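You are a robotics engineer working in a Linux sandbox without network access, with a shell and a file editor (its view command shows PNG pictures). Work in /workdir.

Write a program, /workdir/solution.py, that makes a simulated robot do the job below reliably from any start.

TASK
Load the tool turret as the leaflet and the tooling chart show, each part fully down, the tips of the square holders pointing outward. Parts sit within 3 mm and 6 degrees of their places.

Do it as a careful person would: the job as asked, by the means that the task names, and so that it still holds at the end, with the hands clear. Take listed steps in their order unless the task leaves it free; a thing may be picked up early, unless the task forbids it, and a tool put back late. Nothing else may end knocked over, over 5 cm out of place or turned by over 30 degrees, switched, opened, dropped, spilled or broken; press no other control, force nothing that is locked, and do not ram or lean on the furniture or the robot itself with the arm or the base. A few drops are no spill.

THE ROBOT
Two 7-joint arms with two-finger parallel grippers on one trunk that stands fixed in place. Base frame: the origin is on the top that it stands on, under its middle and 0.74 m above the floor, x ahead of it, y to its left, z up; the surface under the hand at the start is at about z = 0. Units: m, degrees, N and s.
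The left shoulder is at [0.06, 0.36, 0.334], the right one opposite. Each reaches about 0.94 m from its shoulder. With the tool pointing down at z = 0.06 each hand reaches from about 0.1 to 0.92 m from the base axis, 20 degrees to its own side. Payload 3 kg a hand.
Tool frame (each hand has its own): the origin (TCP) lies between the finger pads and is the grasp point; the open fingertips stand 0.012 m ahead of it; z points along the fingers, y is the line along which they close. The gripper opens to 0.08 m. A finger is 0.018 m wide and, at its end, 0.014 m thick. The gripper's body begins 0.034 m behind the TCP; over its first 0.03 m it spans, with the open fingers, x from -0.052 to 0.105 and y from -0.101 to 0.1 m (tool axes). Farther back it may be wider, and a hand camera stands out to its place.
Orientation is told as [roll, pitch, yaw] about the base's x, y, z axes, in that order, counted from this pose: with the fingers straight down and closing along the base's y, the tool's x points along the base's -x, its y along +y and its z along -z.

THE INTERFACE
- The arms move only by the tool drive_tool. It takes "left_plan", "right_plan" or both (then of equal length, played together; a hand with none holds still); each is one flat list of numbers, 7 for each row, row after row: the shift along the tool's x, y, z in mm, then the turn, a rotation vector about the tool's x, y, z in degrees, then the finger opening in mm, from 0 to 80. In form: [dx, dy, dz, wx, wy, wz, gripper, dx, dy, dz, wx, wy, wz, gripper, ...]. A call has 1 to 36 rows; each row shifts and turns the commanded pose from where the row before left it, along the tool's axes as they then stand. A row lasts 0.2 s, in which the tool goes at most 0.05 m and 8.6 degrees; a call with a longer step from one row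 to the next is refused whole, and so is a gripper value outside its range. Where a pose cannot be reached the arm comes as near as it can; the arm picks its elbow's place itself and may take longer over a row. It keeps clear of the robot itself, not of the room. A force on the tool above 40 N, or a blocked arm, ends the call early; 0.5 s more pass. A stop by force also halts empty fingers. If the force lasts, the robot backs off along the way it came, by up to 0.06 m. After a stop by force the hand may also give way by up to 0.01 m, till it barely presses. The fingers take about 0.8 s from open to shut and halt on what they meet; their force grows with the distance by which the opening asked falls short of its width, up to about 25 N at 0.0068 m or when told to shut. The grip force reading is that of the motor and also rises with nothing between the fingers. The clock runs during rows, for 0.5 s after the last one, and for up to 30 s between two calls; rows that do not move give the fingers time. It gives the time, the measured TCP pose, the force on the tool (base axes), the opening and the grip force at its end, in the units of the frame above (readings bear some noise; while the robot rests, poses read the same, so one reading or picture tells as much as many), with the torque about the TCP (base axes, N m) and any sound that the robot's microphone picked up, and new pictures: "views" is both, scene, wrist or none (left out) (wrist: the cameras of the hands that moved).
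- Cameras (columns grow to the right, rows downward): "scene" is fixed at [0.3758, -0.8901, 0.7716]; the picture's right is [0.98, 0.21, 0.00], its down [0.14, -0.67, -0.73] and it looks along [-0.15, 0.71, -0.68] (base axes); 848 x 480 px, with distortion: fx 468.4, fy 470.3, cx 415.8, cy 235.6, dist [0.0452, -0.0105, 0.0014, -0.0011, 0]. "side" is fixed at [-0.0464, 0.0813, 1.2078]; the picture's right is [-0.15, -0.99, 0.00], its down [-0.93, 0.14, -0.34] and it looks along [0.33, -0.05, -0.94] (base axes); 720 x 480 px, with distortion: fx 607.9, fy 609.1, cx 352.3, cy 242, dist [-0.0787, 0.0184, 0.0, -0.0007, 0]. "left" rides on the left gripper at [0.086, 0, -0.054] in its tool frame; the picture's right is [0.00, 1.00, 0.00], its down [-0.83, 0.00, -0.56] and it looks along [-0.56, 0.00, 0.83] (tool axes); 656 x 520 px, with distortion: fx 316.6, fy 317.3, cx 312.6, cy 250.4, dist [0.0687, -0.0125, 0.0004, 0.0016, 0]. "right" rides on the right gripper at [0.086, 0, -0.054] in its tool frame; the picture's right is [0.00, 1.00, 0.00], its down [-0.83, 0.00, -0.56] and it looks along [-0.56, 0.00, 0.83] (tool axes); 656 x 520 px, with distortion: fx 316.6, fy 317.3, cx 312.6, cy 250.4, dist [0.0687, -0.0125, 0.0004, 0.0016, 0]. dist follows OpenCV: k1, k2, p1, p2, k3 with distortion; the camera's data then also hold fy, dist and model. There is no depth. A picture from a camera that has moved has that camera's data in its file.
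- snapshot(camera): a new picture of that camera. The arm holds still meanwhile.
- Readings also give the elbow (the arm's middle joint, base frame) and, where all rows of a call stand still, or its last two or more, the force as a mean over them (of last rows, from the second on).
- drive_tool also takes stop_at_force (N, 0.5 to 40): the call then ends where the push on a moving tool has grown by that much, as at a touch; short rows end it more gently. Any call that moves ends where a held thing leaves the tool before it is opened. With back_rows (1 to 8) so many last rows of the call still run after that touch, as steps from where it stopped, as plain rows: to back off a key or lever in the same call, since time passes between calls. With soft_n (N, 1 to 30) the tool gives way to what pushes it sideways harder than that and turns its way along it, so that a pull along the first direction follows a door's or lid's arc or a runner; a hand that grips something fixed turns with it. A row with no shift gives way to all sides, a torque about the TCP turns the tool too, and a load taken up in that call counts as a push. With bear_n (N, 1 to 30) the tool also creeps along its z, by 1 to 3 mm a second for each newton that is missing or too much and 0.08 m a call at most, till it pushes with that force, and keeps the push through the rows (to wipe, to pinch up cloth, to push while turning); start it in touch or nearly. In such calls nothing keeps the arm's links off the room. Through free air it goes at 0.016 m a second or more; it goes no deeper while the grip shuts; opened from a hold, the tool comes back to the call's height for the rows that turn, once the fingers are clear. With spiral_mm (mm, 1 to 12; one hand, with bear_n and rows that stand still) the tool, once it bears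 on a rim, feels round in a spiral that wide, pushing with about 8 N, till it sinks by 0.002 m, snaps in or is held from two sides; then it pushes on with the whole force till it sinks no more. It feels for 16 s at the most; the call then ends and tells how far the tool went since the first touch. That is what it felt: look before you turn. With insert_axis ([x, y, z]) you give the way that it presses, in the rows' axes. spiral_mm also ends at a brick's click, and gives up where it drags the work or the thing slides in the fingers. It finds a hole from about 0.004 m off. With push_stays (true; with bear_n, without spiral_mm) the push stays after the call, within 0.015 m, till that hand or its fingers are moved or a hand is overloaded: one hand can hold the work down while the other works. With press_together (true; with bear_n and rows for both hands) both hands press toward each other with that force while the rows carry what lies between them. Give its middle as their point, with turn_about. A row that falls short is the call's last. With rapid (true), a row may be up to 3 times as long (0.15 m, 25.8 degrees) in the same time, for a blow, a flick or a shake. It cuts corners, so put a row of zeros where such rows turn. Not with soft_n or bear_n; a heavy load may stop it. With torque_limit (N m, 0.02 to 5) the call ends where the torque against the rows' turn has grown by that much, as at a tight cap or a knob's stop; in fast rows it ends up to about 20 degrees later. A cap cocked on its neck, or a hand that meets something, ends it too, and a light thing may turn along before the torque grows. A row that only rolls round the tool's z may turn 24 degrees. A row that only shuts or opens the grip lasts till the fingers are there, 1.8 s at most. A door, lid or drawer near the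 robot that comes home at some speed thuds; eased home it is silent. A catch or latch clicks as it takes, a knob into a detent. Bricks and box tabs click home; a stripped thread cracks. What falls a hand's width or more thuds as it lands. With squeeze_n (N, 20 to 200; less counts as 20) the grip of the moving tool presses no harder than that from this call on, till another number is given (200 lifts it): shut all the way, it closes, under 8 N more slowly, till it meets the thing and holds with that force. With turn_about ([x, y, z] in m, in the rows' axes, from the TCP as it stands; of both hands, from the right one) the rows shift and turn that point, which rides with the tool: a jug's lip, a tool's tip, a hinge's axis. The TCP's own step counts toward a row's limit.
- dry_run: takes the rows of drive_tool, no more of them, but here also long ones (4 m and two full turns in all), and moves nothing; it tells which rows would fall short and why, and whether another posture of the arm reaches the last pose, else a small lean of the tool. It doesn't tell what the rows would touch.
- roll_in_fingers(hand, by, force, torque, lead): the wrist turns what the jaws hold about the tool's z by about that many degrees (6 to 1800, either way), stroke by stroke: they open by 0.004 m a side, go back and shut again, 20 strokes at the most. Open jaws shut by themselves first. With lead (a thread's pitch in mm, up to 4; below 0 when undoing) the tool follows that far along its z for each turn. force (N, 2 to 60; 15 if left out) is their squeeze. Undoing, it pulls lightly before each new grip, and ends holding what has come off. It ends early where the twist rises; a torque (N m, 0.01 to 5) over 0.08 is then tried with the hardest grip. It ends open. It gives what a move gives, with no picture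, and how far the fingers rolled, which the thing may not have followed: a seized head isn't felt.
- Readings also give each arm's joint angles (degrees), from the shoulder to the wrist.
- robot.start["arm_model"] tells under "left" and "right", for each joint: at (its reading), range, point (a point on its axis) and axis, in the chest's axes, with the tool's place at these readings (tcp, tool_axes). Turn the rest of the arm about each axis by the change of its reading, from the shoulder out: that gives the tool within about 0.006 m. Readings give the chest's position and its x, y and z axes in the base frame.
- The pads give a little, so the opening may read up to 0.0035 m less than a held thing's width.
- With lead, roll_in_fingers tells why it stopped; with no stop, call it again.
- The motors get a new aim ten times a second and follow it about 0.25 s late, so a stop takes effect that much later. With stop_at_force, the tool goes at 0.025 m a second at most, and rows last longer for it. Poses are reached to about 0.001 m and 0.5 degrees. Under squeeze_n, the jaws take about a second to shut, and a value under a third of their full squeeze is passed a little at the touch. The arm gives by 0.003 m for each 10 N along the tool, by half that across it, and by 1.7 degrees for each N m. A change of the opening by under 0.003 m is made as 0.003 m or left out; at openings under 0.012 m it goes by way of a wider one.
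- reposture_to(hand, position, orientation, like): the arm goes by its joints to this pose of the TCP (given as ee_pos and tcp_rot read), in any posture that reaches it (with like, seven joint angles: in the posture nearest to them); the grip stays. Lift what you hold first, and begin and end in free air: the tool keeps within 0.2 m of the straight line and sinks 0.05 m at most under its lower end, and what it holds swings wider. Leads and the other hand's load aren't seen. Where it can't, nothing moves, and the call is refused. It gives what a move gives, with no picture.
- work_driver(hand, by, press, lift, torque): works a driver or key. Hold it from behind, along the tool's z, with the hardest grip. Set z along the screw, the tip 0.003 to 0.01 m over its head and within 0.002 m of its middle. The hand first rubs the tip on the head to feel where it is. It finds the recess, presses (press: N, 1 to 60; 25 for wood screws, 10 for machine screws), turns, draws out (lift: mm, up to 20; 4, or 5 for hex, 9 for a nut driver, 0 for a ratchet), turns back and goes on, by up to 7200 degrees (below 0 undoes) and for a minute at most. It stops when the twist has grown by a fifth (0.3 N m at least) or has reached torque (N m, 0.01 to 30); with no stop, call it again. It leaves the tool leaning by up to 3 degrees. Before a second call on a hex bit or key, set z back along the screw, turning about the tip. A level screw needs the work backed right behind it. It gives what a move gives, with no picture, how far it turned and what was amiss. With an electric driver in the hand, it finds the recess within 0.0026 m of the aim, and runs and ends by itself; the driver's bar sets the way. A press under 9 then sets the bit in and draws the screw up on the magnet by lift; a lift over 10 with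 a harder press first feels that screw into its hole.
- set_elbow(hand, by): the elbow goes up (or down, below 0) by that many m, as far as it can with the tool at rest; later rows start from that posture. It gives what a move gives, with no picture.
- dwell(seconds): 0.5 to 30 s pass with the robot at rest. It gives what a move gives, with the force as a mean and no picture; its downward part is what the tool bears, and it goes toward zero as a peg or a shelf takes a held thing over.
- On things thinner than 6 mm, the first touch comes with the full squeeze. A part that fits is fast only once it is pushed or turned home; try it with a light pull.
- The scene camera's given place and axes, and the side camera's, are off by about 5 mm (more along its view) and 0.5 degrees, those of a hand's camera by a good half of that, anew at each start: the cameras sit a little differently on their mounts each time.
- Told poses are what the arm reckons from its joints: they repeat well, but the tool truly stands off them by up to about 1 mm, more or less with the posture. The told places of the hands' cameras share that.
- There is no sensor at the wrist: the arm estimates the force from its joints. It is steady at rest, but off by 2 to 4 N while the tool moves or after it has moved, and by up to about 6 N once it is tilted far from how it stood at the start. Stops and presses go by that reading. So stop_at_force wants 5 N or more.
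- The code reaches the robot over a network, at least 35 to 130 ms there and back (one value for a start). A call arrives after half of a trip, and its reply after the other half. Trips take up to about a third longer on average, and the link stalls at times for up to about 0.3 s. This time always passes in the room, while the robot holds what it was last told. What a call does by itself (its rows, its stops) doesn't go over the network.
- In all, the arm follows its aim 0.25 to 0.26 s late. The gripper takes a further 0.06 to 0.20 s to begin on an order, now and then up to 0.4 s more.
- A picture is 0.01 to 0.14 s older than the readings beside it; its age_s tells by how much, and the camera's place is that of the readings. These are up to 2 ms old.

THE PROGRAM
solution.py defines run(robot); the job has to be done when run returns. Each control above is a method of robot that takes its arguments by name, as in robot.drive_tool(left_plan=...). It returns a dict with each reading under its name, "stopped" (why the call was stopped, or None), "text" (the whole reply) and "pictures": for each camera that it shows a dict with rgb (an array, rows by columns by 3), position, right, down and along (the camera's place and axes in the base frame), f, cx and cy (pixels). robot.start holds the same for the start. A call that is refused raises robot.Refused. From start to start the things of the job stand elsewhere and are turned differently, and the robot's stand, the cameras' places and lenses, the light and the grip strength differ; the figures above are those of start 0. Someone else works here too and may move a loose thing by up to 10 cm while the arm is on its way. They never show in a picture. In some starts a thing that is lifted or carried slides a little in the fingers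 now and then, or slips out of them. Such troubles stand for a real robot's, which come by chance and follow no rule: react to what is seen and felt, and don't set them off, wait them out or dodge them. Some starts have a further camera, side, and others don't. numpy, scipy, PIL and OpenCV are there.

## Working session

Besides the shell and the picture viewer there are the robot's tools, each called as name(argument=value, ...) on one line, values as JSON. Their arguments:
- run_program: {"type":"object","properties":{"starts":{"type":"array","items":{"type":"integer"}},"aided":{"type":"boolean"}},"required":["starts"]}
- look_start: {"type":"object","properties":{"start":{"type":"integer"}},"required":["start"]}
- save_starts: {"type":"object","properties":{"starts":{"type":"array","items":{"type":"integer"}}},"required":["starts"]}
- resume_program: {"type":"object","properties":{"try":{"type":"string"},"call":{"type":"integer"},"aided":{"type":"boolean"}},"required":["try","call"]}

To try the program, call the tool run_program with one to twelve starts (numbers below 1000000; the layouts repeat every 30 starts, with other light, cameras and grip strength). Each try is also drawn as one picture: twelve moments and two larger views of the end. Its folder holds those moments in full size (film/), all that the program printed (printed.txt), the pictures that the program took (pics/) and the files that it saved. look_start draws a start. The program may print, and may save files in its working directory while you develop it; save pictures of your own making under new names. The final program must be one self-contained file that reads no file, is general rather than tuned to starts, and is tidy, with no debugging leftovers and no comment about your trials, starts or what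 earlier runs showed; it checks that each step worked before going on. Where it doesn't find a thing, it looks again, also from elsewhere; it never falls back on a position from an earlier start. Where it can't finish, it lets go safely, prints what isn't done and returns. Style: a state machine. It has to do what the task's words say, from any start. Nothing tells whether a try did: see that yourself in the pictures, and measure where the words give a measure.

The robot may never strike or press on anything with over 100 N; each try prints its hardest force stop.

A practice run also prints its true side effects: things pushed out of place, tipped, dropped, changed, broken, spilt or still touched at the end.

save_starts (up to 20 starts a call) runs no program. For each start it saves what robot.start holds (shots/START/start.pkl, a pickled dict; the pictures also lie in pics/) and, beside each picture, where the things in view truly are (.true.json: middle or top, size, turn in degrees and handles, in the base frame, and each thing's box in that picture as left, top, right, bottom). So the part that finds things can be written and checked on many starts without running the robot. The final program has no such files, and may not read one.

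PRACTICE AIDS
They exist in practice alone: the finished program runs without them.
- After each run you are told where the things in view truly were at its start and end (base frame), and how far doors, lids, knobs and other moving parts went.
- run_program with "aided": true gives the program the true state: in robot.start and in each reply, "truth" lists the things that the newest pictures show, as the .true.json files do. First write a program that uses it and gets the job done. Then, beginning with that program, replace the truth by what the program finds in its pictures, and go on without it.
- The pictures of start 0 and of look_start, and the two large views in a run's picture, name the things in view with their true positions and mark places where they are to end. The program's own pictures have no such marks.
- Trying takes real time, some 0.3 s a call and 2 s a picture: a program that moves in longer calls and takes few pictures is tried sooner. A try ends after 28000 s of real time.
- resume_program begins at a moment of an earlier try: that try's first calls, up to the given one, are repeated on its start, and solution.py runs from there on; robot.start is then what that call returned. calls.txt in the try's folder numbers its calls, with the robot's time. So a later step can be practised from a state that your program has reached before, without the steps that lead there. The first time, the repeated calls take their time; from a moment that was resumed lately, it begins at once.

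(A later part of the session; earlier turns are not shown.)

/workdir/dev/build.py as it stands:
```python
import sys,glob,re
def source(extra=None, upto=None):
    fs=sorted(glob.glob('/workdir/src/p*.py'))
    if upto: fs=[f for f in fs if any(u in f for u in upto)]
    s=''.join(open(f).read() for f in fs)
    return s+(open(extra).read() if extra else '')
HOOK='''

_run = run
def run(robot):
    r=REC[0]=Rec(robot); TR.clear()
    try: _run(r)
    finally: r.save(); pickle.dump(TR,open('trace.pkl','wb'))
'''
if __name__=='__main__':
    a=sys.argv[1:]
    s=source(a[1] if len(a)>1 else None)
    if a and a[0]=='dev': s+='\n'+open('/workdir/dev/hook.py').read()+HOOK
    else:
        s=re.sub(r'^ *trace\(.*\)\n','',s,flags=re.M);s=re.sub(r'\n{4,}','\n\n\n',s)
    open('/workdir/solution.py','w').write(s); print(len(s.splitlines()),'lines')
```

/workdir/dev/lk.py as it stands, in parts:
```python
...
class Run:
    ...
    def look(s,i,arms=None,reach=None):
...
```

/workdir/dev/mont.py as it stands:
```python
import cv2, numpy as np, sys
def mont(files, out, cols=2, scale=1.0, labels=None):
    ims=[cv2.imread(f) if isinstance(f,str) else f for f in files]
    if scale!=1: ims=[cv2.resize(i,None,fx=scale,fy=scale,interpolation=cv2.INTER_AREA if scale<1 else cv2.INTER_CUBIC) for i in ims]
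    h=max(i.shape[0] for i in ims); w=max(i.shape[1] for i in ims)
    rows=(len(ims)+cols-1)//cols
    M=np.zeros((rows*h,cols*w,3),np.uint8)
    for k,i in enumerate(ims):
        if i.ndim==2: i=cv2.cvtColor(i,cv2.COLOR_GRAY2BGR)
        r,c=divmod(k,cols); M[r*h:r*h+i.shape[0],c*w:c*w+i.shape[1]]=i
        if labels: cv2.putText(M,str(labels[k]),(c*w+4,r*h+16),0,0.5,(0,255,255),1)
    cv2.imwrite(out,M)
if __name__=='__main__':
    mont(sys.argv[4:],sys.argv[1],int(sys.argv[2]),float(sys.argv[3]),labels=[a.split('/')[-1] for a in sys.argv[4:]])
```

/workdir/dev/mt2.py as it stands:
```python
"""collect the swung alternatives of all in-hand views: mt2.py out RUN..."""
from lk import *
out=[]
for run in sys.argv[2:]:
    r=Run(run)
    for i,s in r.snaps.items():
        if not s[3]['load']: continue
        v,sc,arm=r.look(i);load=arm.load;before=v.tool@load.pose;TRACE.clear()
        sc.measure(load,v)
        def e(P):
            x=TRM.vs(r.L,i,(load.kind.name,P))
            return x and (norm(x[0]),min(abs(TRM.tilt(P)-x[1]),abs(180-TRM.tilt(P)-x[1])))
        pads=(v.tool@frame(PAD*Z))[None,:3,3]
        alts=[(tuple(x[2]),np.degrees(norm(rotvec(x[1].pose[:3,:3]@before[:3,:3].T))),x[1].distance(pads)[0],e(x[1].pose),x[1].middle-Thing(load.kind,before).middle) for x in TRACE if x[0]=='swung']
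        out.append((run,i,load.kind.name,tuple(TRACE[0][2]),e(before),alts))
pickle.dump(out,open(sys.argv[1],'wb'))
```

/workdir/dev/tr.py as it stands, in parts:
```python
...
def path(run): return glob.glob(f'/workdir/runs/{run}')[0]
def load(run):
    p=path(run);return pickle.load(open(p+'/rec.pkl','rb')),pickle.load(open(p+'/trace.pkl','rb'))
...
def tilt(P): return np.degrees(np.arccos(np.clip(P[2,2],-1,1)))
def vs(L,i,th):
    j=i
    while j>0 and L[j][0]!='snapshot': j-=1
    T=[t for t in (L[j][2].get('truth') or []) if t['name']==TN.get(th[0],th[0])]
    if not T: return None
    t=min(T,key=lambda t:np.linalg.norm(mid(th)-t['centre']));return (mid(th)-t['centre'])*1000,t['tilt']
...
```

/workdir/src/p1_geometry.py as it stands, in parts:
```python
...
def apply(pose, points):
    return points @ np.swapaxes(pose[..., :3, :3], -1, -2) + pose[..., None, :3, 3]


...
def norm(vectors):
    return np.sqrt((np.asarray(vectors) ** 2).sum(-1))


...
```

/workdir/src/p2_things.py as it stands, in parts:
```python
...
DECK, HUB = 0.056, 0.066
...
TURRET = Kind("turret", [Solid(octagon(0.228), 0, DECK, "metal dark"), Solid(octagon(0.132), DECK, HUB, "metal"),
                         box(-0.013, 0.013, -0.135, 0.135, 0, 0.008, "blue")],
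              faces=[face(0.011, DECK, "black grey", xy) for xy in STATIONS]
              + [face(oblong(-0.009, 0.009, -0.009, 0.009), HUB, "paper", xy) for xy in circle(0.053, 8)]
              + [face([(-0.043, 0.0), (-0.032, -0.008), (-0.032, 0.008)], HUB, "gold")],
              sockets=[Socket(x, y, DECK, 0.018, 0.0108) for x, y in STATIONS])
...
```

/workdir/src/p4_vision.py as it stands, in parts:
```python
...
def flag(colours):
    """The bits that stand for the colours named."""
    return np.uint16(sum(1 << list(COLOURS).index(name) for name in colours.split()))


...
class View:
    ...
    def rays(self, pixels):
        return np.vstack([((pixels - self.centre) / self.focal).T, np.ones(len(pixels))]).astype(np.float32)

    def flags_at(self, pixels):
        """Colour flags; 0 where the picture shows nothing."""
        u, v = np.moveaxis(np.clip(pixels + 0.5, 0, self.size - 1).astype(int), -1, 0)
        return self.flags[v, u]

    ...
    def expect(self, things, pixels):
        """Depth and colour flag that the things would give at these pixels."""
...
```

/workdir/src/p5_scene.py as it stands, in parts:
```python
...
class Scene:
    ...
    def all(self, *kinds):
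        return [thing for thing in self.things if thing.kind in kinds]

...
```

```bash
cd /workdir/dev; export OMP_NUM_THREADS=1 OPENBLAS_NUM_THREADS=1; (python rv.py 023_start127 337 389 -v > /tmp/rv.txt 2>&1 &) ; python tr.py 023_start127 315 400 | head -120; sleep 45; cat /tmp/rv.txt
```

```text
315 == PLAN round holder [518. 416.  20.] tilt 90 left lean 45 cost 5.6 job 7 q [ -2  18  11 136 -62  57 -31]
322 grip 0.039 0.0389
324 measure [0.63 0.9  0.29] d [-1.9 -0.  -0. ] rot 0.0 err[-1.5  4.1 17.7] tilt 89.5/52
324 measure [0.63 0.9  0.29] d [-1.9 -0.  -0. ] rot 0.0 err[-1.5  4.1 17.7] tilt 89.5/52
329 measure [0.11 0.84 0.34] d [ 0.1 -0.7 -1.9] rot 0.0 err[17.   2.  -6.8] tilt 0.2/38
329 measure [0.11 0.84 0.34] d [ 0.1 -0.7 -1.9] rot 0.0 err[17.   2.  -6.8] tilt 0.2/38
332 measure [0.09 0.82 0.31] d [ 0.  -0.6 -0.2] rot 0.0 err[16.   1.1 -7.3] tilt 0.4/38
332 measure [0.09 0.82 0.31] d [ 0.  -0.6 -0.2] rot 0.0 err[16.   1.1 -7.3] tilt 0.4/38
334 lower short -0.9 [ 0.5 -0.5  0.2] 
337 confirm round holder [0.03 0.83 0.25] moved [-0.2 -0.2  0. ] err[ 14.6  -0.  -18. ] tilt 0.0/90
337 --REVIEW cpu 157 real 1007
343 confirm round holder [-0.31  0.67  0.27] moved [ 1.4 -1.   0. ] err[ 16.2  -0.8 -18. ] tilt 0.0/90
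343 == PLAN sleeve [502. 197.  19.] tilt 0 left lean 0 cost 1.5 job 2 q [ 12  10   8 143  -3  27  36]
350 grip 0.028 0.0271
352 measure [0.55 0.93 0.75] d [ 0.6 -0.   0.5] rot 0.0 err[-0.4 -0.4  0.5] tilt 0.3/0
355 measure [0.84 0.91 0.72] d [-0.   0.6 -0.5] rot 0.0 err[0.1 0.4 0.4] tilt 0.1/0
358 measure [0.89 0.95 0.7 ] d [-0.1 -0.5  0.3] rot 0.0 err[-0.   0.   0.4] tilt 0.2/0
360 lower short 0.1 [-1.   1.   7.1] 
363 == PLAN sleeve [210. -29.  19.] tilt 0 left lean 30 cost 5.7 job 5 q [ 82   6  -4 147 -48  41 -42]
370 grip 0.028 0.0273
372 measure [0.92 0.93 0.52] d [-0.1 -0.1  0. ] rot 0.0 err[-0.2 -0.3 -1. ] tilt 0.4/0
372 measure [0.95 0.96 0.76] d [-9.4 -3.5 -1.9] rot 30.5 err[-9.5 -3.7 -2.9] tilt 30.7/0
378 measure [0.96 0.97 0.65] d [ 0.4 -0.3 -0. ] rot 0.0 err[ 5.6  4.5 -8.3] tilt 0.1/31
381 measure [0.98 0.98 0.65] d [-0.3 -0.   0. ] rot 0.0 err[ 5.1  4.7 -8.5] tilt 0.1/31
384 lower short 16.7 [-0.1  0.  -1.2] 
386 lower short -2.4 [ 0.2 -0.2 -2.3] 
389 confirm sleeve [0.37 0.56 0.28] moved [ 0.  -0.1  0. ] err[  8.8   9.  -17. ] tilt 0.0/93
389 --REVIEW cpu 168 real 1098
396 confirm sleeve [0.71 0.77 0.28] moved [-1.1 -1.9  0. ] err[  7.7   7.2 -17. ] tilt 0.0/93
396 confirm round holder [-0.29  0.69  0.29] moved [0.7 0.2 0. ] err[ 15.5   0.4 -18. ] tilt 0.0/90
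396 == PLAN None
396 --REVIEW cpu 171 real 1106
calls 506 cpu 193 real 1272
023_start127 337 REVIEW 3 2s recons 1 [] ['OFF round holder [0.325, 0.086, 0.076] 23mm tilt 0/90']
     confirm sleeve [502. 197.  19.] 0 [0.87 0.87 0.8 ]
     confirm sleeve [210. -29.  19.] 0 [0.97 0.97 0.84]
     confirm round holder [279. -61.  58.] 0 [0.04 0.91 0.78]
     confirm round holder [401. -61.  58.] 0 [0.18 0.92 0.75]
     confirm round holder [426.   0.  58.] 0 [0.03 0.96 0.73]
     confirm round holder [340.  86.  58.] 0 [-0.31  0.67  0.27]
     settle round holder [349.  81.  64.] 24 [-0.32  0.67  0.27] [-0.25  0.72  0.33]
     reconsider round holder [349.  81.  64.] 24 [-0.25  0.72  0.33] [-0.31  0.67  0.27]
     confirm red stopper [340. -86.  58.] 0 [0.93 0.93 0.84]
     confirm red stopper [279.  61.  58.] 0 [0.81 0.86 0.84]
     confirm square holder [254.   0.  56.] 0 [0.05 0.88 0.72]
     confirm square holder [401.  61.  56.] 0 [0.08 0.93 0.6 ]
     confirm holder stand [295. 275.  19.] 0 [0.93 0.93 0.76]
023_start127 389 REVIEW 3 3s recons 2 ['sleeve 0->168'] ['OFF round holder [0.325, 0.086, 0.076] 23mm tilt 0/90', 'OFF sleeve [0.417, -0.009, 0.102] 17mm tilt 168/93']
     confirm sleeve [279. -61.  85.] 0 [0.94 0.94 0.71]
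     confirm sleeve [422.  -7.  86.] 168 [0.71 0.77 0.28]
     settle sleeve [424.  -7.  91.] 26 [0.71 0.77 0.28] [0.72 0.77 0.36]
     reconsider sleeve [424.  -7.  91.] 26 [0.72 0.77 0.36] [0.71 0.77 0.28]
     settle sleeve [421.  -7.  75.] 0 [0.76 0.82 0.25] [0.73 0.8  0.25]
     reconsider sleeve [421.  -7.  75.] 0 [0.76 0.82 0.25] [0.71 0.77 0.28]
     settle sleeve [422.  -7.  86.] 168 [0.93 0.95 0.36] [0.96 0.97 0.45]
     reconsider sleeve [422.  -7.  86.] 168 [0.96 0.97 0.45] [0.71 0.77 0.28]
     confirm round holder [401. -61.  58.] 0 [0.06 0.92 0.72]
     confirm round holder [340.  86.  58.] 0 [-0.29  0.69  0.29]
     settle round holder [340.  86.  58.] 0 [-0.29  0.69  0.29] [-0.24  0.75  0.23]
     reconsider round holder [340.  86.  58.] 0 [-0.29  0.69  0.29] [-0.29  0.69  0.29]
     confirm red stopper [340. -86.  58.] 0 [0.91 0.92 0.9 ]
     confirm red stopper [279.  61.  58.] 0 [0.93 0.93 0.87]
     confirm square holder [254.   0.  56.] 0 [0.16 0.89 0.76]
     confirm square holder [401.  61.  56.] 0 [0.09 0.94 0.66]
```

```bash
cd /workdir/dev; export OMP_NUM_THREADS=1 OPENBLAS_NUM_THREADS=1; python - <<'E'
from lk import *
r=Run('023_start127');print([i for i in r.snaps if 330<i<400])
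E
python lk.py 023_start127 339 341 343 392 394 396 -f
```

```text
[332, 337, 339, 341, 343, 346, 349, 352, 355, 358, 363, 366, 369, 372, 378, 381, 389, 392, 394, 396, 398]
```

View /workdir/view/a.png

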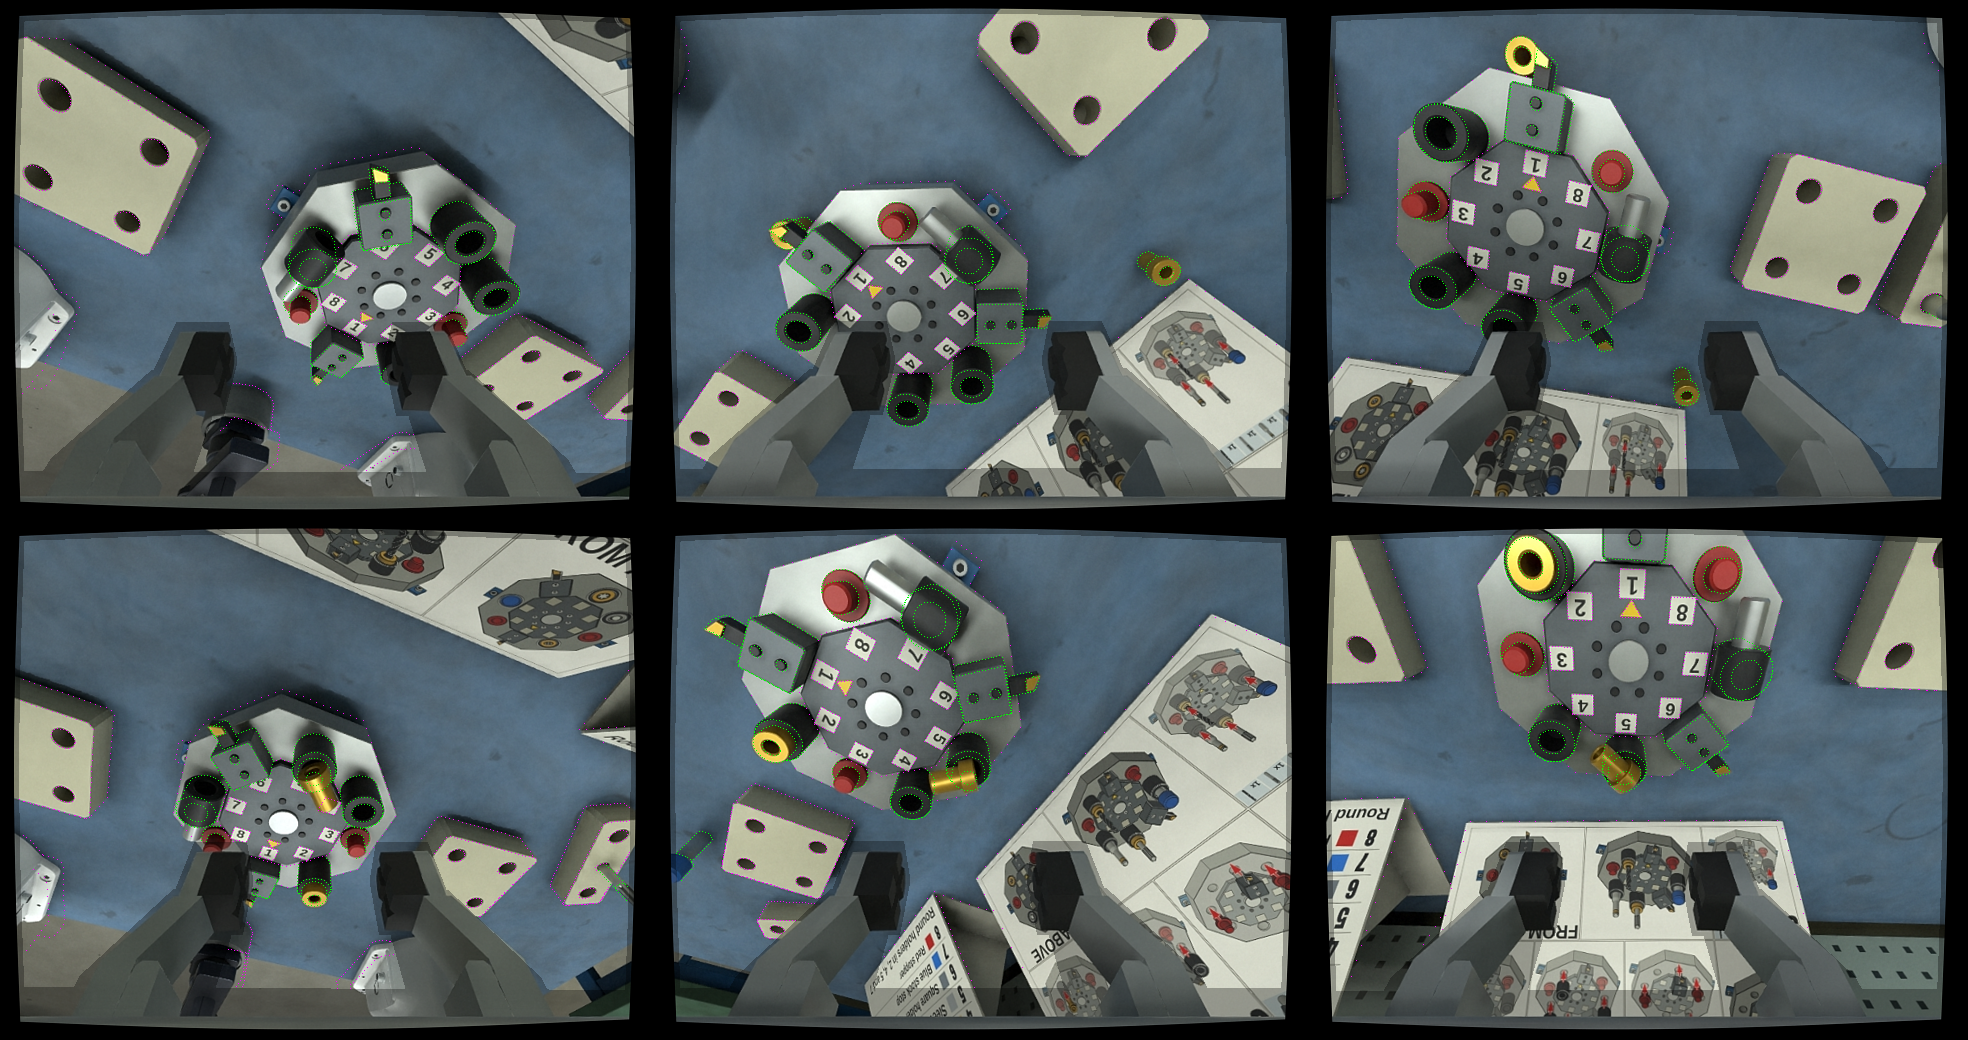

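```bash
cd /workdir/dev; export OMP_NUM_THREADS=1 OPENBLAS_NUM_THREADS=1; cat > ls.py <<'E'
"""statistics of the last press before a release"""
import tr,sys,glob,os,numpy as np
from collections import defaultdict
S=[]
for p in sorted(glob.glob('/workdir/runs/01[68]*')+glob.glob('/workdir/runs/02*')):
    run=os.path.basename(p)
    try: L,T=tr.load(run)
    except Exception: continue
    st=None;job=None;low=[]
    for i,cpu,tag,*x in T:
        if tag=='state':
            st=x[0]
            if st=='LOWER': low=[]
        if tag=='plan' and x[0]: job=x[0]['job']
        if tag=='lower':
            j=i
            while L[j][0]!='drive_tool': j-=1
            k=j
            while L[k][0]!='drive_tool' or 'stop_at_force' in L[k][1] and abs(L[k][1]['stop_at_force']-10)<.1: k-=1
            arm='left' if 'left_plan' in L[j][1] else 'right'
            low.append((x[1]*1000,x[2][2],x[2][2]-L[k][2][arm+'_force'][2],bool(L[j][2]['stopped'])))
        if tag=='confirm' and st=='RELEASE' and low:
            v=tr.vs(L,i,(x[0][0],x[2]))
            if v is None: continue
            ok=np.linalg.norm(v[0])<3 and abs(tr.tilt(x[2])-v[1])<5
            S.append((run,i,x[0][0],x[0][1][2,3]>0.01,ok,low));low=[]
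for seat in(True,):
    G=np.array([s[5][-1] for s in S if s[3]==seat and s[4]]);print(len(G))
    for stp in(0,1):
        g=G[G[:,3]==stp]
        print('stopped',stp,len(g));print(np.percentile(g[:,:3],[0,1,5,25,50,75,95,99,100],axis=0).round(1))
    for s in S:
        if s[3]==seat and (not s[4] or len(s[5])>1): print(s[:5],np.round(s[5],1).tolist())
E
python ls.py
cat > dk.py <<'E'
from lk import *
H={}
for run in ['023_start127','023_start133','023_start135','023_start142','023_start143','023_start145','023_start147','023_start148']:
    r=Run(run);acc=defaultdict(list)
    for i in [i for i,s in r.snaps.items() if not s[3]['load'] and s[3]['white'] is not None][::9]:
        v,sc,arm=r.look(i);T=sc.all(TURRET)
        if not T: continue
        px=np.moveaxis(np.mgrid[0:656:4,0:520:4],0,-1).reshape(-1,2).astype(float);px=px[v.flags_at(px)>0]
        d,f=v.expect(sc.things,px);ok=np.isfinite(d);px,d,f=px[ok],d[ok],f[ok]
        P=apply(v.pose,(v.rays(px)*d).T);u,w=px.astype(int).T
        l=np.log(v.shades[w,u,0]+0.04)
        acc['deck']+=list(l[(f==flag('metal dark'))&(abs(P[:,2]-DECK)<2e-4)])
        acc['hub']+=list(l[(f==flag('metal'))&(abs(P[:,2]-HUB)<2e-4)])
        acc['side']+=list(l[(f==flag('metal dark'))&(P[:,2]<DECK-0.003)])
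        acc['round']+=list(l[(f==flag('black dark navy'))]);acc['rtop']+=list(l[(f==flag('black sheen'))])
    print(run,*[f'{k} {np.percentile(a,[5,20,50,80,95]).round(1)}' for k,a in acc.items()],flush=True)
E
python dk.py
```

```text
261
stopped 0 185
[[ -2.3  -3.4 -15.3]
 [ -1.8  -3.3  -0.2]
 [ -1.2  -1.6   0.5]
 [ -0.6   0.8   3.1]
 [ -0.2   2.5   4.7]
 [  0.2   4.8   6. ]
 [  0.6   7.1   7.9]
 [  1.    8.9   8.4]
 [  1.5  15.7   9.1]]
stopped 1 76
[[-2.1 -5.9 -6.2]
 [-1.7 -5.1 -3. ]
 [-1.  -4.2 -1. ]
 [-0.2 -2.8  0. ]
 [ 0.1 -0.9  0.9]
 [ 0.5  1.2  2.3]
 [ 1.2  3.1  3.4]
 [ 2.1  3.5  4. ]
 [ 2.2  3.5  4.7]]
('016_start22', 162, 'round holder', np.True_, np.True_) [[14.5, -4.6, -0.1, 1.0], [-0.3, 2.2, 5.5, 0.0]]
('016_start4', 93, 'square holder', np.True_, np.True_) [[29.2, -3.4, 0.7, 1.0], [-0.6, -0.1, 2.6, 0.0]]
('018_start100', 223, 'square holder', np.True_, np.False_) [[-0.1, -1.1, 0.0, 1.0]]
('018_start100', 247, 'square holder', np.True_, np.False_) [[12.3, -2.5, 1.9, 1.0], [0.3, 3.7, 5.8, 0.0]]
('018_start101', 274, 'square holder', np.True_, np.True_) [[32.4, -3.9, 2.4, 1.0], [-1.4, -0.6, 2.4, 0.0]]
('018_start101', 867, 'boring bar', np.True_, np.True_) [[27.0, 1.2, 1.9, 1.0], [-0.4, 5.1, 5.3, 0.0]]
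('018_start102', 432, 'round holder', np.True_, np.True_) [[28.4, -6.2, -1.3, 1.0], [-0.3, -3.7, -0.2, 1.0]]
('018_start102', 768, 'round holder', np.True_, np.False_) [[46.2, -3.8, 0.0, 1.0]]
('018_start104', 760, 'round holder', np.True_, np.True_) [[10.5, -2.7, -1.0, 1.0], [-0.2, 4.8, 6.2, 0.0]]
('018_start104', 1016, 'twist drill', np.True_, np.False_) [[-0.6, 5.5, 6.4, 0.0]]
('022_start123', 203, 'red stopper', np.True_, np.False_) [[-0.3, 4.4, 0.0, 0.0]]
('022_start123', 230, 'red stopper', np.True_, np.False_) [[-1.6, 1.5, 0.0, 0.0]]
('022_start124', 197, 'round holder', np.True_, np.True_) [[8.9, -2.4, 1.2, 1.0], [0.7, 5.4, 7.1, 0.0]]
('022_start128', 76, 'square holder', np.True_, np.True_) [[29.5, -4.4, -1.6, 1.0], [0.5, -0.7, -6.2, 1.0]]
('022_start143', 208, 'red stopper', np.True_, np.False_) [[-1.1, 2.4, 0.0, 0.0]]
('022_start143', 255, 'red stopper', np.True_, np.False_) [[13.2, 0.1, 1.6, 1.0], [-2.4, 0.6, -0.5, 0.0]]
('022_start143', 501, 'round holder', np.True_, np.False_) [[28.1, -5.3, 0.0, 1.0]]
('022_start143', 807, 'red stopper', np.True_, np.False_) [[2.4, 0.8, 0.6, 1.0]]
('023_start127', 337, 'round holder', np.True_, np.False_) [[-0.9, 0.2, 2.9, 0.0]]
('023_start127', 389, 'sleeve', np.True_, np.False_) [[16.7, -1.2, 1.1, 1.0], [-2.4, -2.3, -1.9, 0.0]]
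('023_start135', 217, 'round holder', np.True_, np.True_) [[4.2, 0.1, 2.0, 1.0], [-0.2, 15.7, 6.3, 0.0]]
('023_start135', 299, 'round holder', np.True_, np.True_) [[28.5, -2.9, 1.9, 1.0], [-0.7, 0.3, 6.0, 0.0]]
('023_start142', 122, 'red stopper', np.True_, np.True_) [[18.0, 0.6, -0.1, 1.0], [0.8, 1.8, -1.9, 1.0]]
('023_start142', 248, 'round holder', np.True_, np.False_) [[-0.3, -0.4, 0.0, 0.0]]
('023_start145', 124, 'red stopper', np.True_, np.True_) [[18.3, 0.6, -1.4, 1.0], [0.4, 8.4, 5.9, 0.0]]
('023_start145', 185, 'red stopper', np.True_, np.True_) [[17.2, 2.3, 1.5, 1.0], [0.1, 8.1, 5.5, 0.0]]
('023_start145', 210, 'round holder', np.True_, np.True_) [[29.3, -2.6, 0.6, 1.0], [0.5, 5.4, -15.3, 0.0]]
('023_start145', 235, 'round holder', np.True_, np.True_) [[30.8, -0.9, 2.3, 1.0], [1.0, 5.6, 7.6, 0.0]]
('023_start147', 132, 'red stopper', np.True_, np.True_) [[16.0, -1.0, 2.6, 1.0], [-0.5, 4.2, 5.3, 0.0]]
('023_start147', 406, 'stock stop', np.True_, np.True_) [[25.2, -3.7, -0.1, 1.0], [-0.0, 2.4, 4.5, 0.0]]
('023_start148', 221, 'round holder', np.True_, np.True_) [[30.5, -3.6, -2.6, 1.0], [1.0, 5.6, 6.0, 0.0]]
023_start127 deck [-0.3 -0.1  0.2  0.7  1. ] hub [-0.6 -0.3 -0.   0.2  0.5] side [-1.1 -0.8 -0.5 -0.4 -0.2] round [-1.8 -1.4 -1.  -0.6 -0.1] rtop [-1.3 -1.  -0.8 -0.4 -0. ]
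023_start133 deck [-0.1  0.   0.4  0.7  0.7] hub [-0.5 -0.3 -0.1  0.   0.2] side [-1.7 -0.9 -0.3 -0.3 -0.2] round [-1.7 -1.4 -1.2 -0.8 -0.4] rtop [-1.3 -1.  -0.8 -0.5 -0.4]
023_start135 deck [-0.2 -0.   0.2  0.6  0.8] hub [-0.8 -0.4 -0.2  0.   0.3] side [-0.9 -0.5 -0.3 -0.1 -0.1] round [-1.8 -1.5 -1.  -0.6 -0.2] rtop [-1.4 -1.1 -0.9 -0.4 -0.1]
023_start142 deck [-0.2 -0.   0.3  0.7  0.8] hub [-0.6 -0.3 -0.1  0.2  0.4] side [-1.7 -1.1 -0.5 -0.2 -0. ] round [-1.9 -1.5 -1.1 -0.7 -0.1] rtop [-1.5 -0.9 -0.4 -0.2 -0.1]
023_start143 deck [-0.3 -0.   0.2  0.6  0.8] hub [-0.6 -0.3 -0.   0.2  0.4] side [-1.4 -0.8 -0.6 -0.3 -0.1] round [-2.2 -2.  -1.7 -0.9 -0.3] rtop [-2.2 -1.5 -0.7 -0.4 -0.2]
023_start145 deck [-0.2  0.1  0.2  0.5  0.7] hub [-0.8 -0.3 -0.1 -0.   0.2] side [-0.4 -0.2 -0.1 -0.   0. ] round [-2.1 -1.7 -1.2 -0.7 -0.3] rtop [-1.1 -0.7 -0.6 -0.4 -0.3]
023_start147 deck [-0.1 -0.   0.2  0.6  0.9] hub [-0.6 -0.4 -0.1  0.3  0.4] side [-2.2 -1.1 -0.9 -0.6 -0.2] round [-1.9 -1.7 -1.4 -1.1 -0.5] rtop [-1.3 -1.  -0.8 -0.4 -0.2]
023_start148 deck [-0.   0.2  0.4  0.6  0.7] hub [-0.4 -0.2  0.   0.3  0.5] side [-1.3 -0.8 -0.6 -0.3 -0.2] round [-1.7 -1.5 -1.2 -0.9 -0.4] rtop [-1.  -0.8 -0.6 -0.5 -0.2]
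```

```bash
cd /workdir/dev; export OMP_NUM_THREADS=1 OPENBLAS_NUM_THREADS=1; (python mt2.py /tmp/m3.pkl 023_start127 023_start133 023_start135 023_start142 &  python mt2.py /tmp/m4.pkl 023_start143 023_start145 023_start147 023_start148; wait); cat > mt4.py <<'E'
import pickle,numpy as np
from collections import defaultdict
np.set_printoptions(precision=2,suppress=True,linewidth=190)
D=sum((pickle.load(open(f'/tmp/m{i}.pkl','rb')) for i in (1,2,3,4)),[])
G=defaultdict(list)
for run,i,k,v,e,alts in D:
    if e is None: continue
    if e[0]<4 and e[1]<5: G[k].append(v[3])
for k,g in G.items(): print(k,len(g),np.sort(g)[:12],'med %.2f'%np.median(g))
for run,i,k,v,e,alts in D:
    if e is None: continue
    good=e[0]<4 and e[1]<5
    best=v[3]*(1+0.6*v[3]);b=None
    for a in alts:
        m=a[0][3]-15*max(a[2]-0.004,0)
        if m>best and a[0][2]>v[2]-0.05: best,b=m,a
    if b is None:
        if not good: print('bad  kept',run,i,k,np.array(v[2:]),np.array(e))
    elif not (b[3][0]<3 and b[3][1]<3 and good): print('GOOD' if good else 'bad ',run,i,k,np.array(v[2:]),np.array(e),'->',np.array(b[0][2:]),'swing %.0f pad %.1f'%(b[1],b[2]*1000),np.array(b[3]))
E
python mt4.py
```

```text
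round holder 359 [0.37 0.39 0.43 0.43 0.45 0.45 0.45 0.46 0.46 0.46 0.46 0.46] med 0.61
square holder 162 [0.4  0.4  0.4  0.41 0.44 0.45 0.45 0.45 0.46 0.46 0.46 0.46] med 0.57
red stopper 150 [0.57 0.6  0.62 0.62 0.63 0.64 0.64 0.65 0.65 0.66 0.67 0.68] med 0.78
sleeve 109 [0.51 0.51 0.52 0.53 0.54 0.55 0.55 0.57 0.57 0.58 0.59 0.59] med 0.70
stock stop 56 [0.56 0.57 0.58 0.59 0.61 0.61 0.64 0.64 0.65 0.65 0.66 0.66] med 0.73
boring bar 50 [0.53 0.57 0.57 0.58 0.58 0.58 0.59 0.59 0.61 0.62 0.62 0.63] med 0.67
reamer 45 [0.6  0.61 0.62 0.62 0.63 0.64 0.64 0.65 0.65 0.66 0.67 0.67] med 0.71
twist drill 40 [0.37 0.42 0.49 0.52 0.53 0.54 0.55 0.55 0.56 0.57 0.58 0.58] med 0.62
bad  016_start22 146 round holder [0.91 0.3 ] [18.63 47.86] -> [0.97 0.78] swing 49 pad -3.4 [1.26 0.42]
bad  016_start22 149 round holder [0.92 0.38] [19.25 48.9 ] -> [0.97 0.81] swing 49 pad -3.7 [0.56 0.36]
bad  kept 018_start100 212 square holder [0.96 0.73] [17.15  0.1 ]
bad  kept 018_start100 215 square holder [0.92 0.71] [16.83  0.  ]
bad  kept 018_start100 218 square holder [0.92 0.7 ] [18.05  0.  ]
bad  kept 018_start100 232 square holder [0.94 0.63] [17.61  0.1 ]
bad  kept 018_start100 236 square holder [0.96 0.62] [17.65  0.18]
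bad  kept 018_start100 239 square holder [0.96 0.63] [17.98  0.18]
bad  kept 018_start100 382 round holder [0.91 0.49] [4.01 0.78]
bad  018_start102 699 round holder [0.68 0.36] [11.2  16.52] -> [0.92 0.54] swing 13 pad -3.3 [2.95 4.21]
bad  018_start102 702 round holder [0.46 0.32] [29.17 49.68] -> [0.67 0.59] swing 50 pad -0.6 [1.87 2.7 ]
bad  018_start102 707 round holder [0.42 0.37] [30.6  51.92] -> [0.72 0.63] swing 53 pad -0.1 [0.81 1.56]
bad  018_start102 709 round holder [0.52 0.31] [31.63 53.92] -> [0.84 0.4 ] swing 53 pad -9.0 [14.34  3.71]
bad  018_start102 712 round holder [0.43 0.31] [31.51 53.92] -> [0.82 0.4 ] swing 51 pad -8.3 [15.67  5.  ]
bad  018_start102 717 round holder [0.37 0.35] [32.01 52.69] -> [0.7  0.45] swing 60 pad -2.5 [3.84 3.14]
bad  018_start102 719 round holder [0.44 0.32] [31.55 54.96] -> [0.81 0.38] swing 53 pad -9.1 [13.89  4.65]
bad  kept 018_start102 722 round holder [0.41 0.31] [31.79 54.89]
bad  018_start102 727 round holder [0.42 0.33] [31.97 53.63] -> [0.75 0.43] swing 61 pad -4.1 [5.36 3.88]
bad  018_start102 729 round holder [0.45 0.31] [31.33 54.82] -> [0.83 0.4 ] swing 52 pad -8.3 [15.56  5.07]
bad  018_start102 732 round holder [0.42 0.24] [32.27 54.67] -> [0.88 0.41] swing 23 pad 7.3 [18.47 32.91]
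bad  018_start102 737 round holder [0.43 0.35] [31.97 54.94] -> [0.77 0.62] swing 58 pad 1.9 [1.19 0.07]
bad  018_start102 739 round holder [0.45 0.22] [31.78 55.94] -> [0.85 0.39] swing 51 pad -6.7 [16.4   6.96]
bad  018_start102 742 round holder [0.45 0.3 ] [32.3  55.89] -> [0.83 0.42] swing 54 pad -9.1 [13.78  4.47]
bad  018_start102 747 round holder [0.41 0.34] [32.69 54.73] -> [0.76 0.43] swing 63 pad -3.3 [4.52 4.49]
bad  018_start102 749 round holder [0.47 0.29] [32.04 55.78] -> [0.83 0.4 ] swing 54 pad -8.7 [14.8   5.25]
bad  018_start102 752 round holder [0.45 0.31] [33.25 55.99] -> [0.82 0.42] swing 54 pad -8.7 [15.03  4.89]
bad  kept 018_start102 757 round holder [0.38 0.35] [32.63 54.99]
bad  018_start102 759 round holder [0.45 0.29] [31.77 55.98] -> [0.85 0.4 ] swing 53 pad -8.5 [15.6   5.73]
bad  018_start102 762 round holder [0.42 0.3 ] [32.37 55.94] -> [0.8  0.41] swing 55 pad -8.9 [13.65  4.17]
GOOD 018_start104 996 twist drill [0.85 0.37] [1.8  0.03] -> [0.92 0.49] swing 8 pad -0.9 [8.67 8.16]
bad  018_start104 1000 twist drill [0.78 0.27] [21.64  4.81] -> [0.77 0.42] swing 4 pad 3.2 [20.9  0.9]
bad  018_start104 1005 twist drill [0.78 0.3 ] [22.16  5.72] -> [0.78 0.42] swing 5 pad 3.4 [20.85  1.48]
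bad  018_start104 1007 twist drill [0.69 0.24] [21.3   5.81] -> [0.67 0.28] swing 4 pad 3.3 [19.99  1.8 ]
bad  018_start104 1010 twist drill [0.83 0.16] [21.98 11.83] -> [0.83 0.27] swing 178 pad 4.6 [18.8  5.5]
bad  kept 022_start123 220 red stopper [0.84 0.6 ] [ 1.35 10.7 ]
bad  kept 022_start123 222 red stopper [0.85 0.58] [ 3.25 10.7 ]
bad  kept 022_start123 225 red stopper [0.85 0.54] [ 3.66 11.2 ]
bad  kept 022_start123 256 red stopper [0.85 0.53] [ 0.56 11.1 ]
bad  022_start123 269 red stopper [0.95 0.49] [ 2.99 10.75] -> [0.9  0.79] swing 13 pad 0.1 [1.57 2.03]
bad  022_start123 272 red stopper [0.95 0.53] [ 2.87 10.72] -> [0.92 0.84] swing 7 pad -2.2 [3.02 3.46]
bad  kept 022_start123 282 red stopper [0.94 0.65] [2.3  6.79]
bad  kept 022_start123 285 red stopper [0.94 0.67] [2.76 6.77]
bad  022_start142 205 round holder [0.92 0.39] [24.25 52.9 ] -> [0.97 0.85] swing 53 pad -2.2 [1.23 0.21]
bad  022_start143 221 red stopper [0.9  0.42] [ 2.54 10.  ] -> [0.94 0.52] swing 27 pad 3.6 [0.87 3.04]
bad  022_start143 231 red stopper [0.84 0.39] [ 0.27 29.72] -> [0.91 0.52] swing 27 pad 5.1 [2.53 3.29]
bad  022_start143 234 red stopper [0.85 0.4 ] [ 0.57 29.72] -> [0.87 0.56] swing 27 pad 4.5 [1.72 3.2 ]
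bad  022_start143 242 red stopper [0.65 0.16] [ 8.92 55.54] -> [0.87 0.41] swing 70 pad 8.8 [13.08 14.3 ]
bad  kept 022_start143 244 red stopper [0.63 0.17] [ 9.11 55.75]
bad  022_start143 247 red stopper [0.62 0.23] [ 8.8  55.82] -> [0.85 0.36] swing 69 pad 8.3 [12.29 13.12]
bad  022_start143 338 red stopper [0.63 0.21] [18.94 57.1 ] -> [0.93 0.5 ] swing 52 pad 8.1 [6.65 4.69]
bad  022_start143 341 red stopper [0.6 0.3] [18.21 56.9 ] -> [0.82 0.5 ] swing 82 pad -1.7 [15.39 25.46]
bad  022_start143 346 red stopper [0.64 0.29] [17.52 50.7 ] -> [0.82 0.45] swing 80 pad -1.0 [16.11 29.06]
bad  022_start143 348 red stopper [0.64 0.28] [17.71 49.8 ] -> [0.8  0.48] swing 81 pad 0.1 [17.37 30.69]
bad  022_start143 353 red stopper [0.69 0.24] [15.32 44.  ] -> [0.78 0.47] swing 58 pad 3.5 [13.02 14.07]
bad  022_start143 355 red stopper [0.67 0.24] [15.8 43.9] -> [0.79 0.48] swing 58 pad 3.4 [13.24 14.17]
bad  022_start143 360 red stopper [0.66 0.25] [15.98 43.8 ] -> [0.77 0.44] swing 81 pad 1.7 [17.13 36.72]
bad  022_start143 362 red stopper [0.69 0.26] [15.88 43.  ] -> [0.91 0.48] swing 28 pad 3.5 [ 4.76 15.46]
bad  022_start143 368 red stopper [0.72 0.29] [12.75 30.8 ] -> [0.93 0.49] swing 22 pad 4.8 [10.26  9.17]
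bad  022_start143 370 red stopper [0.74 0.33] [13.  30.9] -> [0.93 0.45] swing 21 pad 4.4 [9.31 9.79]
bad  022_start143 492 round holder [0.55 0.34] [15.53 29.9 ] -> [0.96 0.57] swing 25 pad 1.6 [4.12 6.02]
bad  022_start143 495 round holder [0.54 0.33] [16.14 30.9 ] -> [0.92 0.76] swing 32 pad -1.0 [0.48 0.15]
bad  kept 022_start143 779 red stopper [0.86 0.56] [5.08 7.79]
bad  022_start143 785 red stopper [0.89 0.55] [3.39 8.97] -> [0.96 0.8 ] swing 12 pad 4.8 [2.31 2.79]
bad  kept 022_start143 788 red stopper [0.9  0.58] [3.41 9.  ]
bad  kept 022_start146 591 twist drill [0.91 0.67] [4.03 0.72]
bad  kept 023_start127 165 round holder [0.98 0.6 ] [ 1.74 11.89]
bad  kept 023_start127 168 round holder [0.98 0.6 ] [ 1.6  11.62]
bad  kept 023_start127 176 round holder [0.97 0.55] [ 1.81 10.71]
bad  kept 023_start127 178 round holder [0.98 0.56] [ 1.74 10.82]
bad  kept 023_start127 181 round holder [0.98 0.57] [ 1.5  10.65]
bad  kept 023_start127 189 round holder [0.98 0.53] [1.85 7.69]
bad  kept 023_start127 198 round holder [0.89 0.53] [1.47 7.75]
bad  kept 023_start127 324 round holder [0.9  0.29] [18.22 37.5 ]
bad  kept 023_start127 329 round holder [0.84 0.34] [18.81 37.83]
bad  023_start127 332 round holder [0.82 0.32] [19.51 37.58] -> [0.81 0.41] swing 83 pad -8.5 [48.09 44.94]
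GOOD 023_start127 372 sleeve [0.93 0.52] [1.05 0.4 ] -> [0.95 0.79] swing 33 pad 1.8 [10.89 33.26]
bad  kept 023_start127 378 sleeve [0.97 0.65] [10.67 30.89]
bad  kept 023_start127 381 sleeve [0.98 0.65] [10.42 30.9 ]
bad  kept 023_start135 434 twist drill [0.79 0.53] [5.45 0.09]
bad  kept 023_start135 438 twist drill [0.93 0.69] [5.46 0.1 ]
bad  kept 023_start135 441 twist drill [0.97 0.62] [5.34 0.  ]
bad  023_start142 237 round holder [0.93 0.41] [ 7.69 15.68] -> [0.95 0.63] swing 15 pad -3.8 [1.6  1.21]
```

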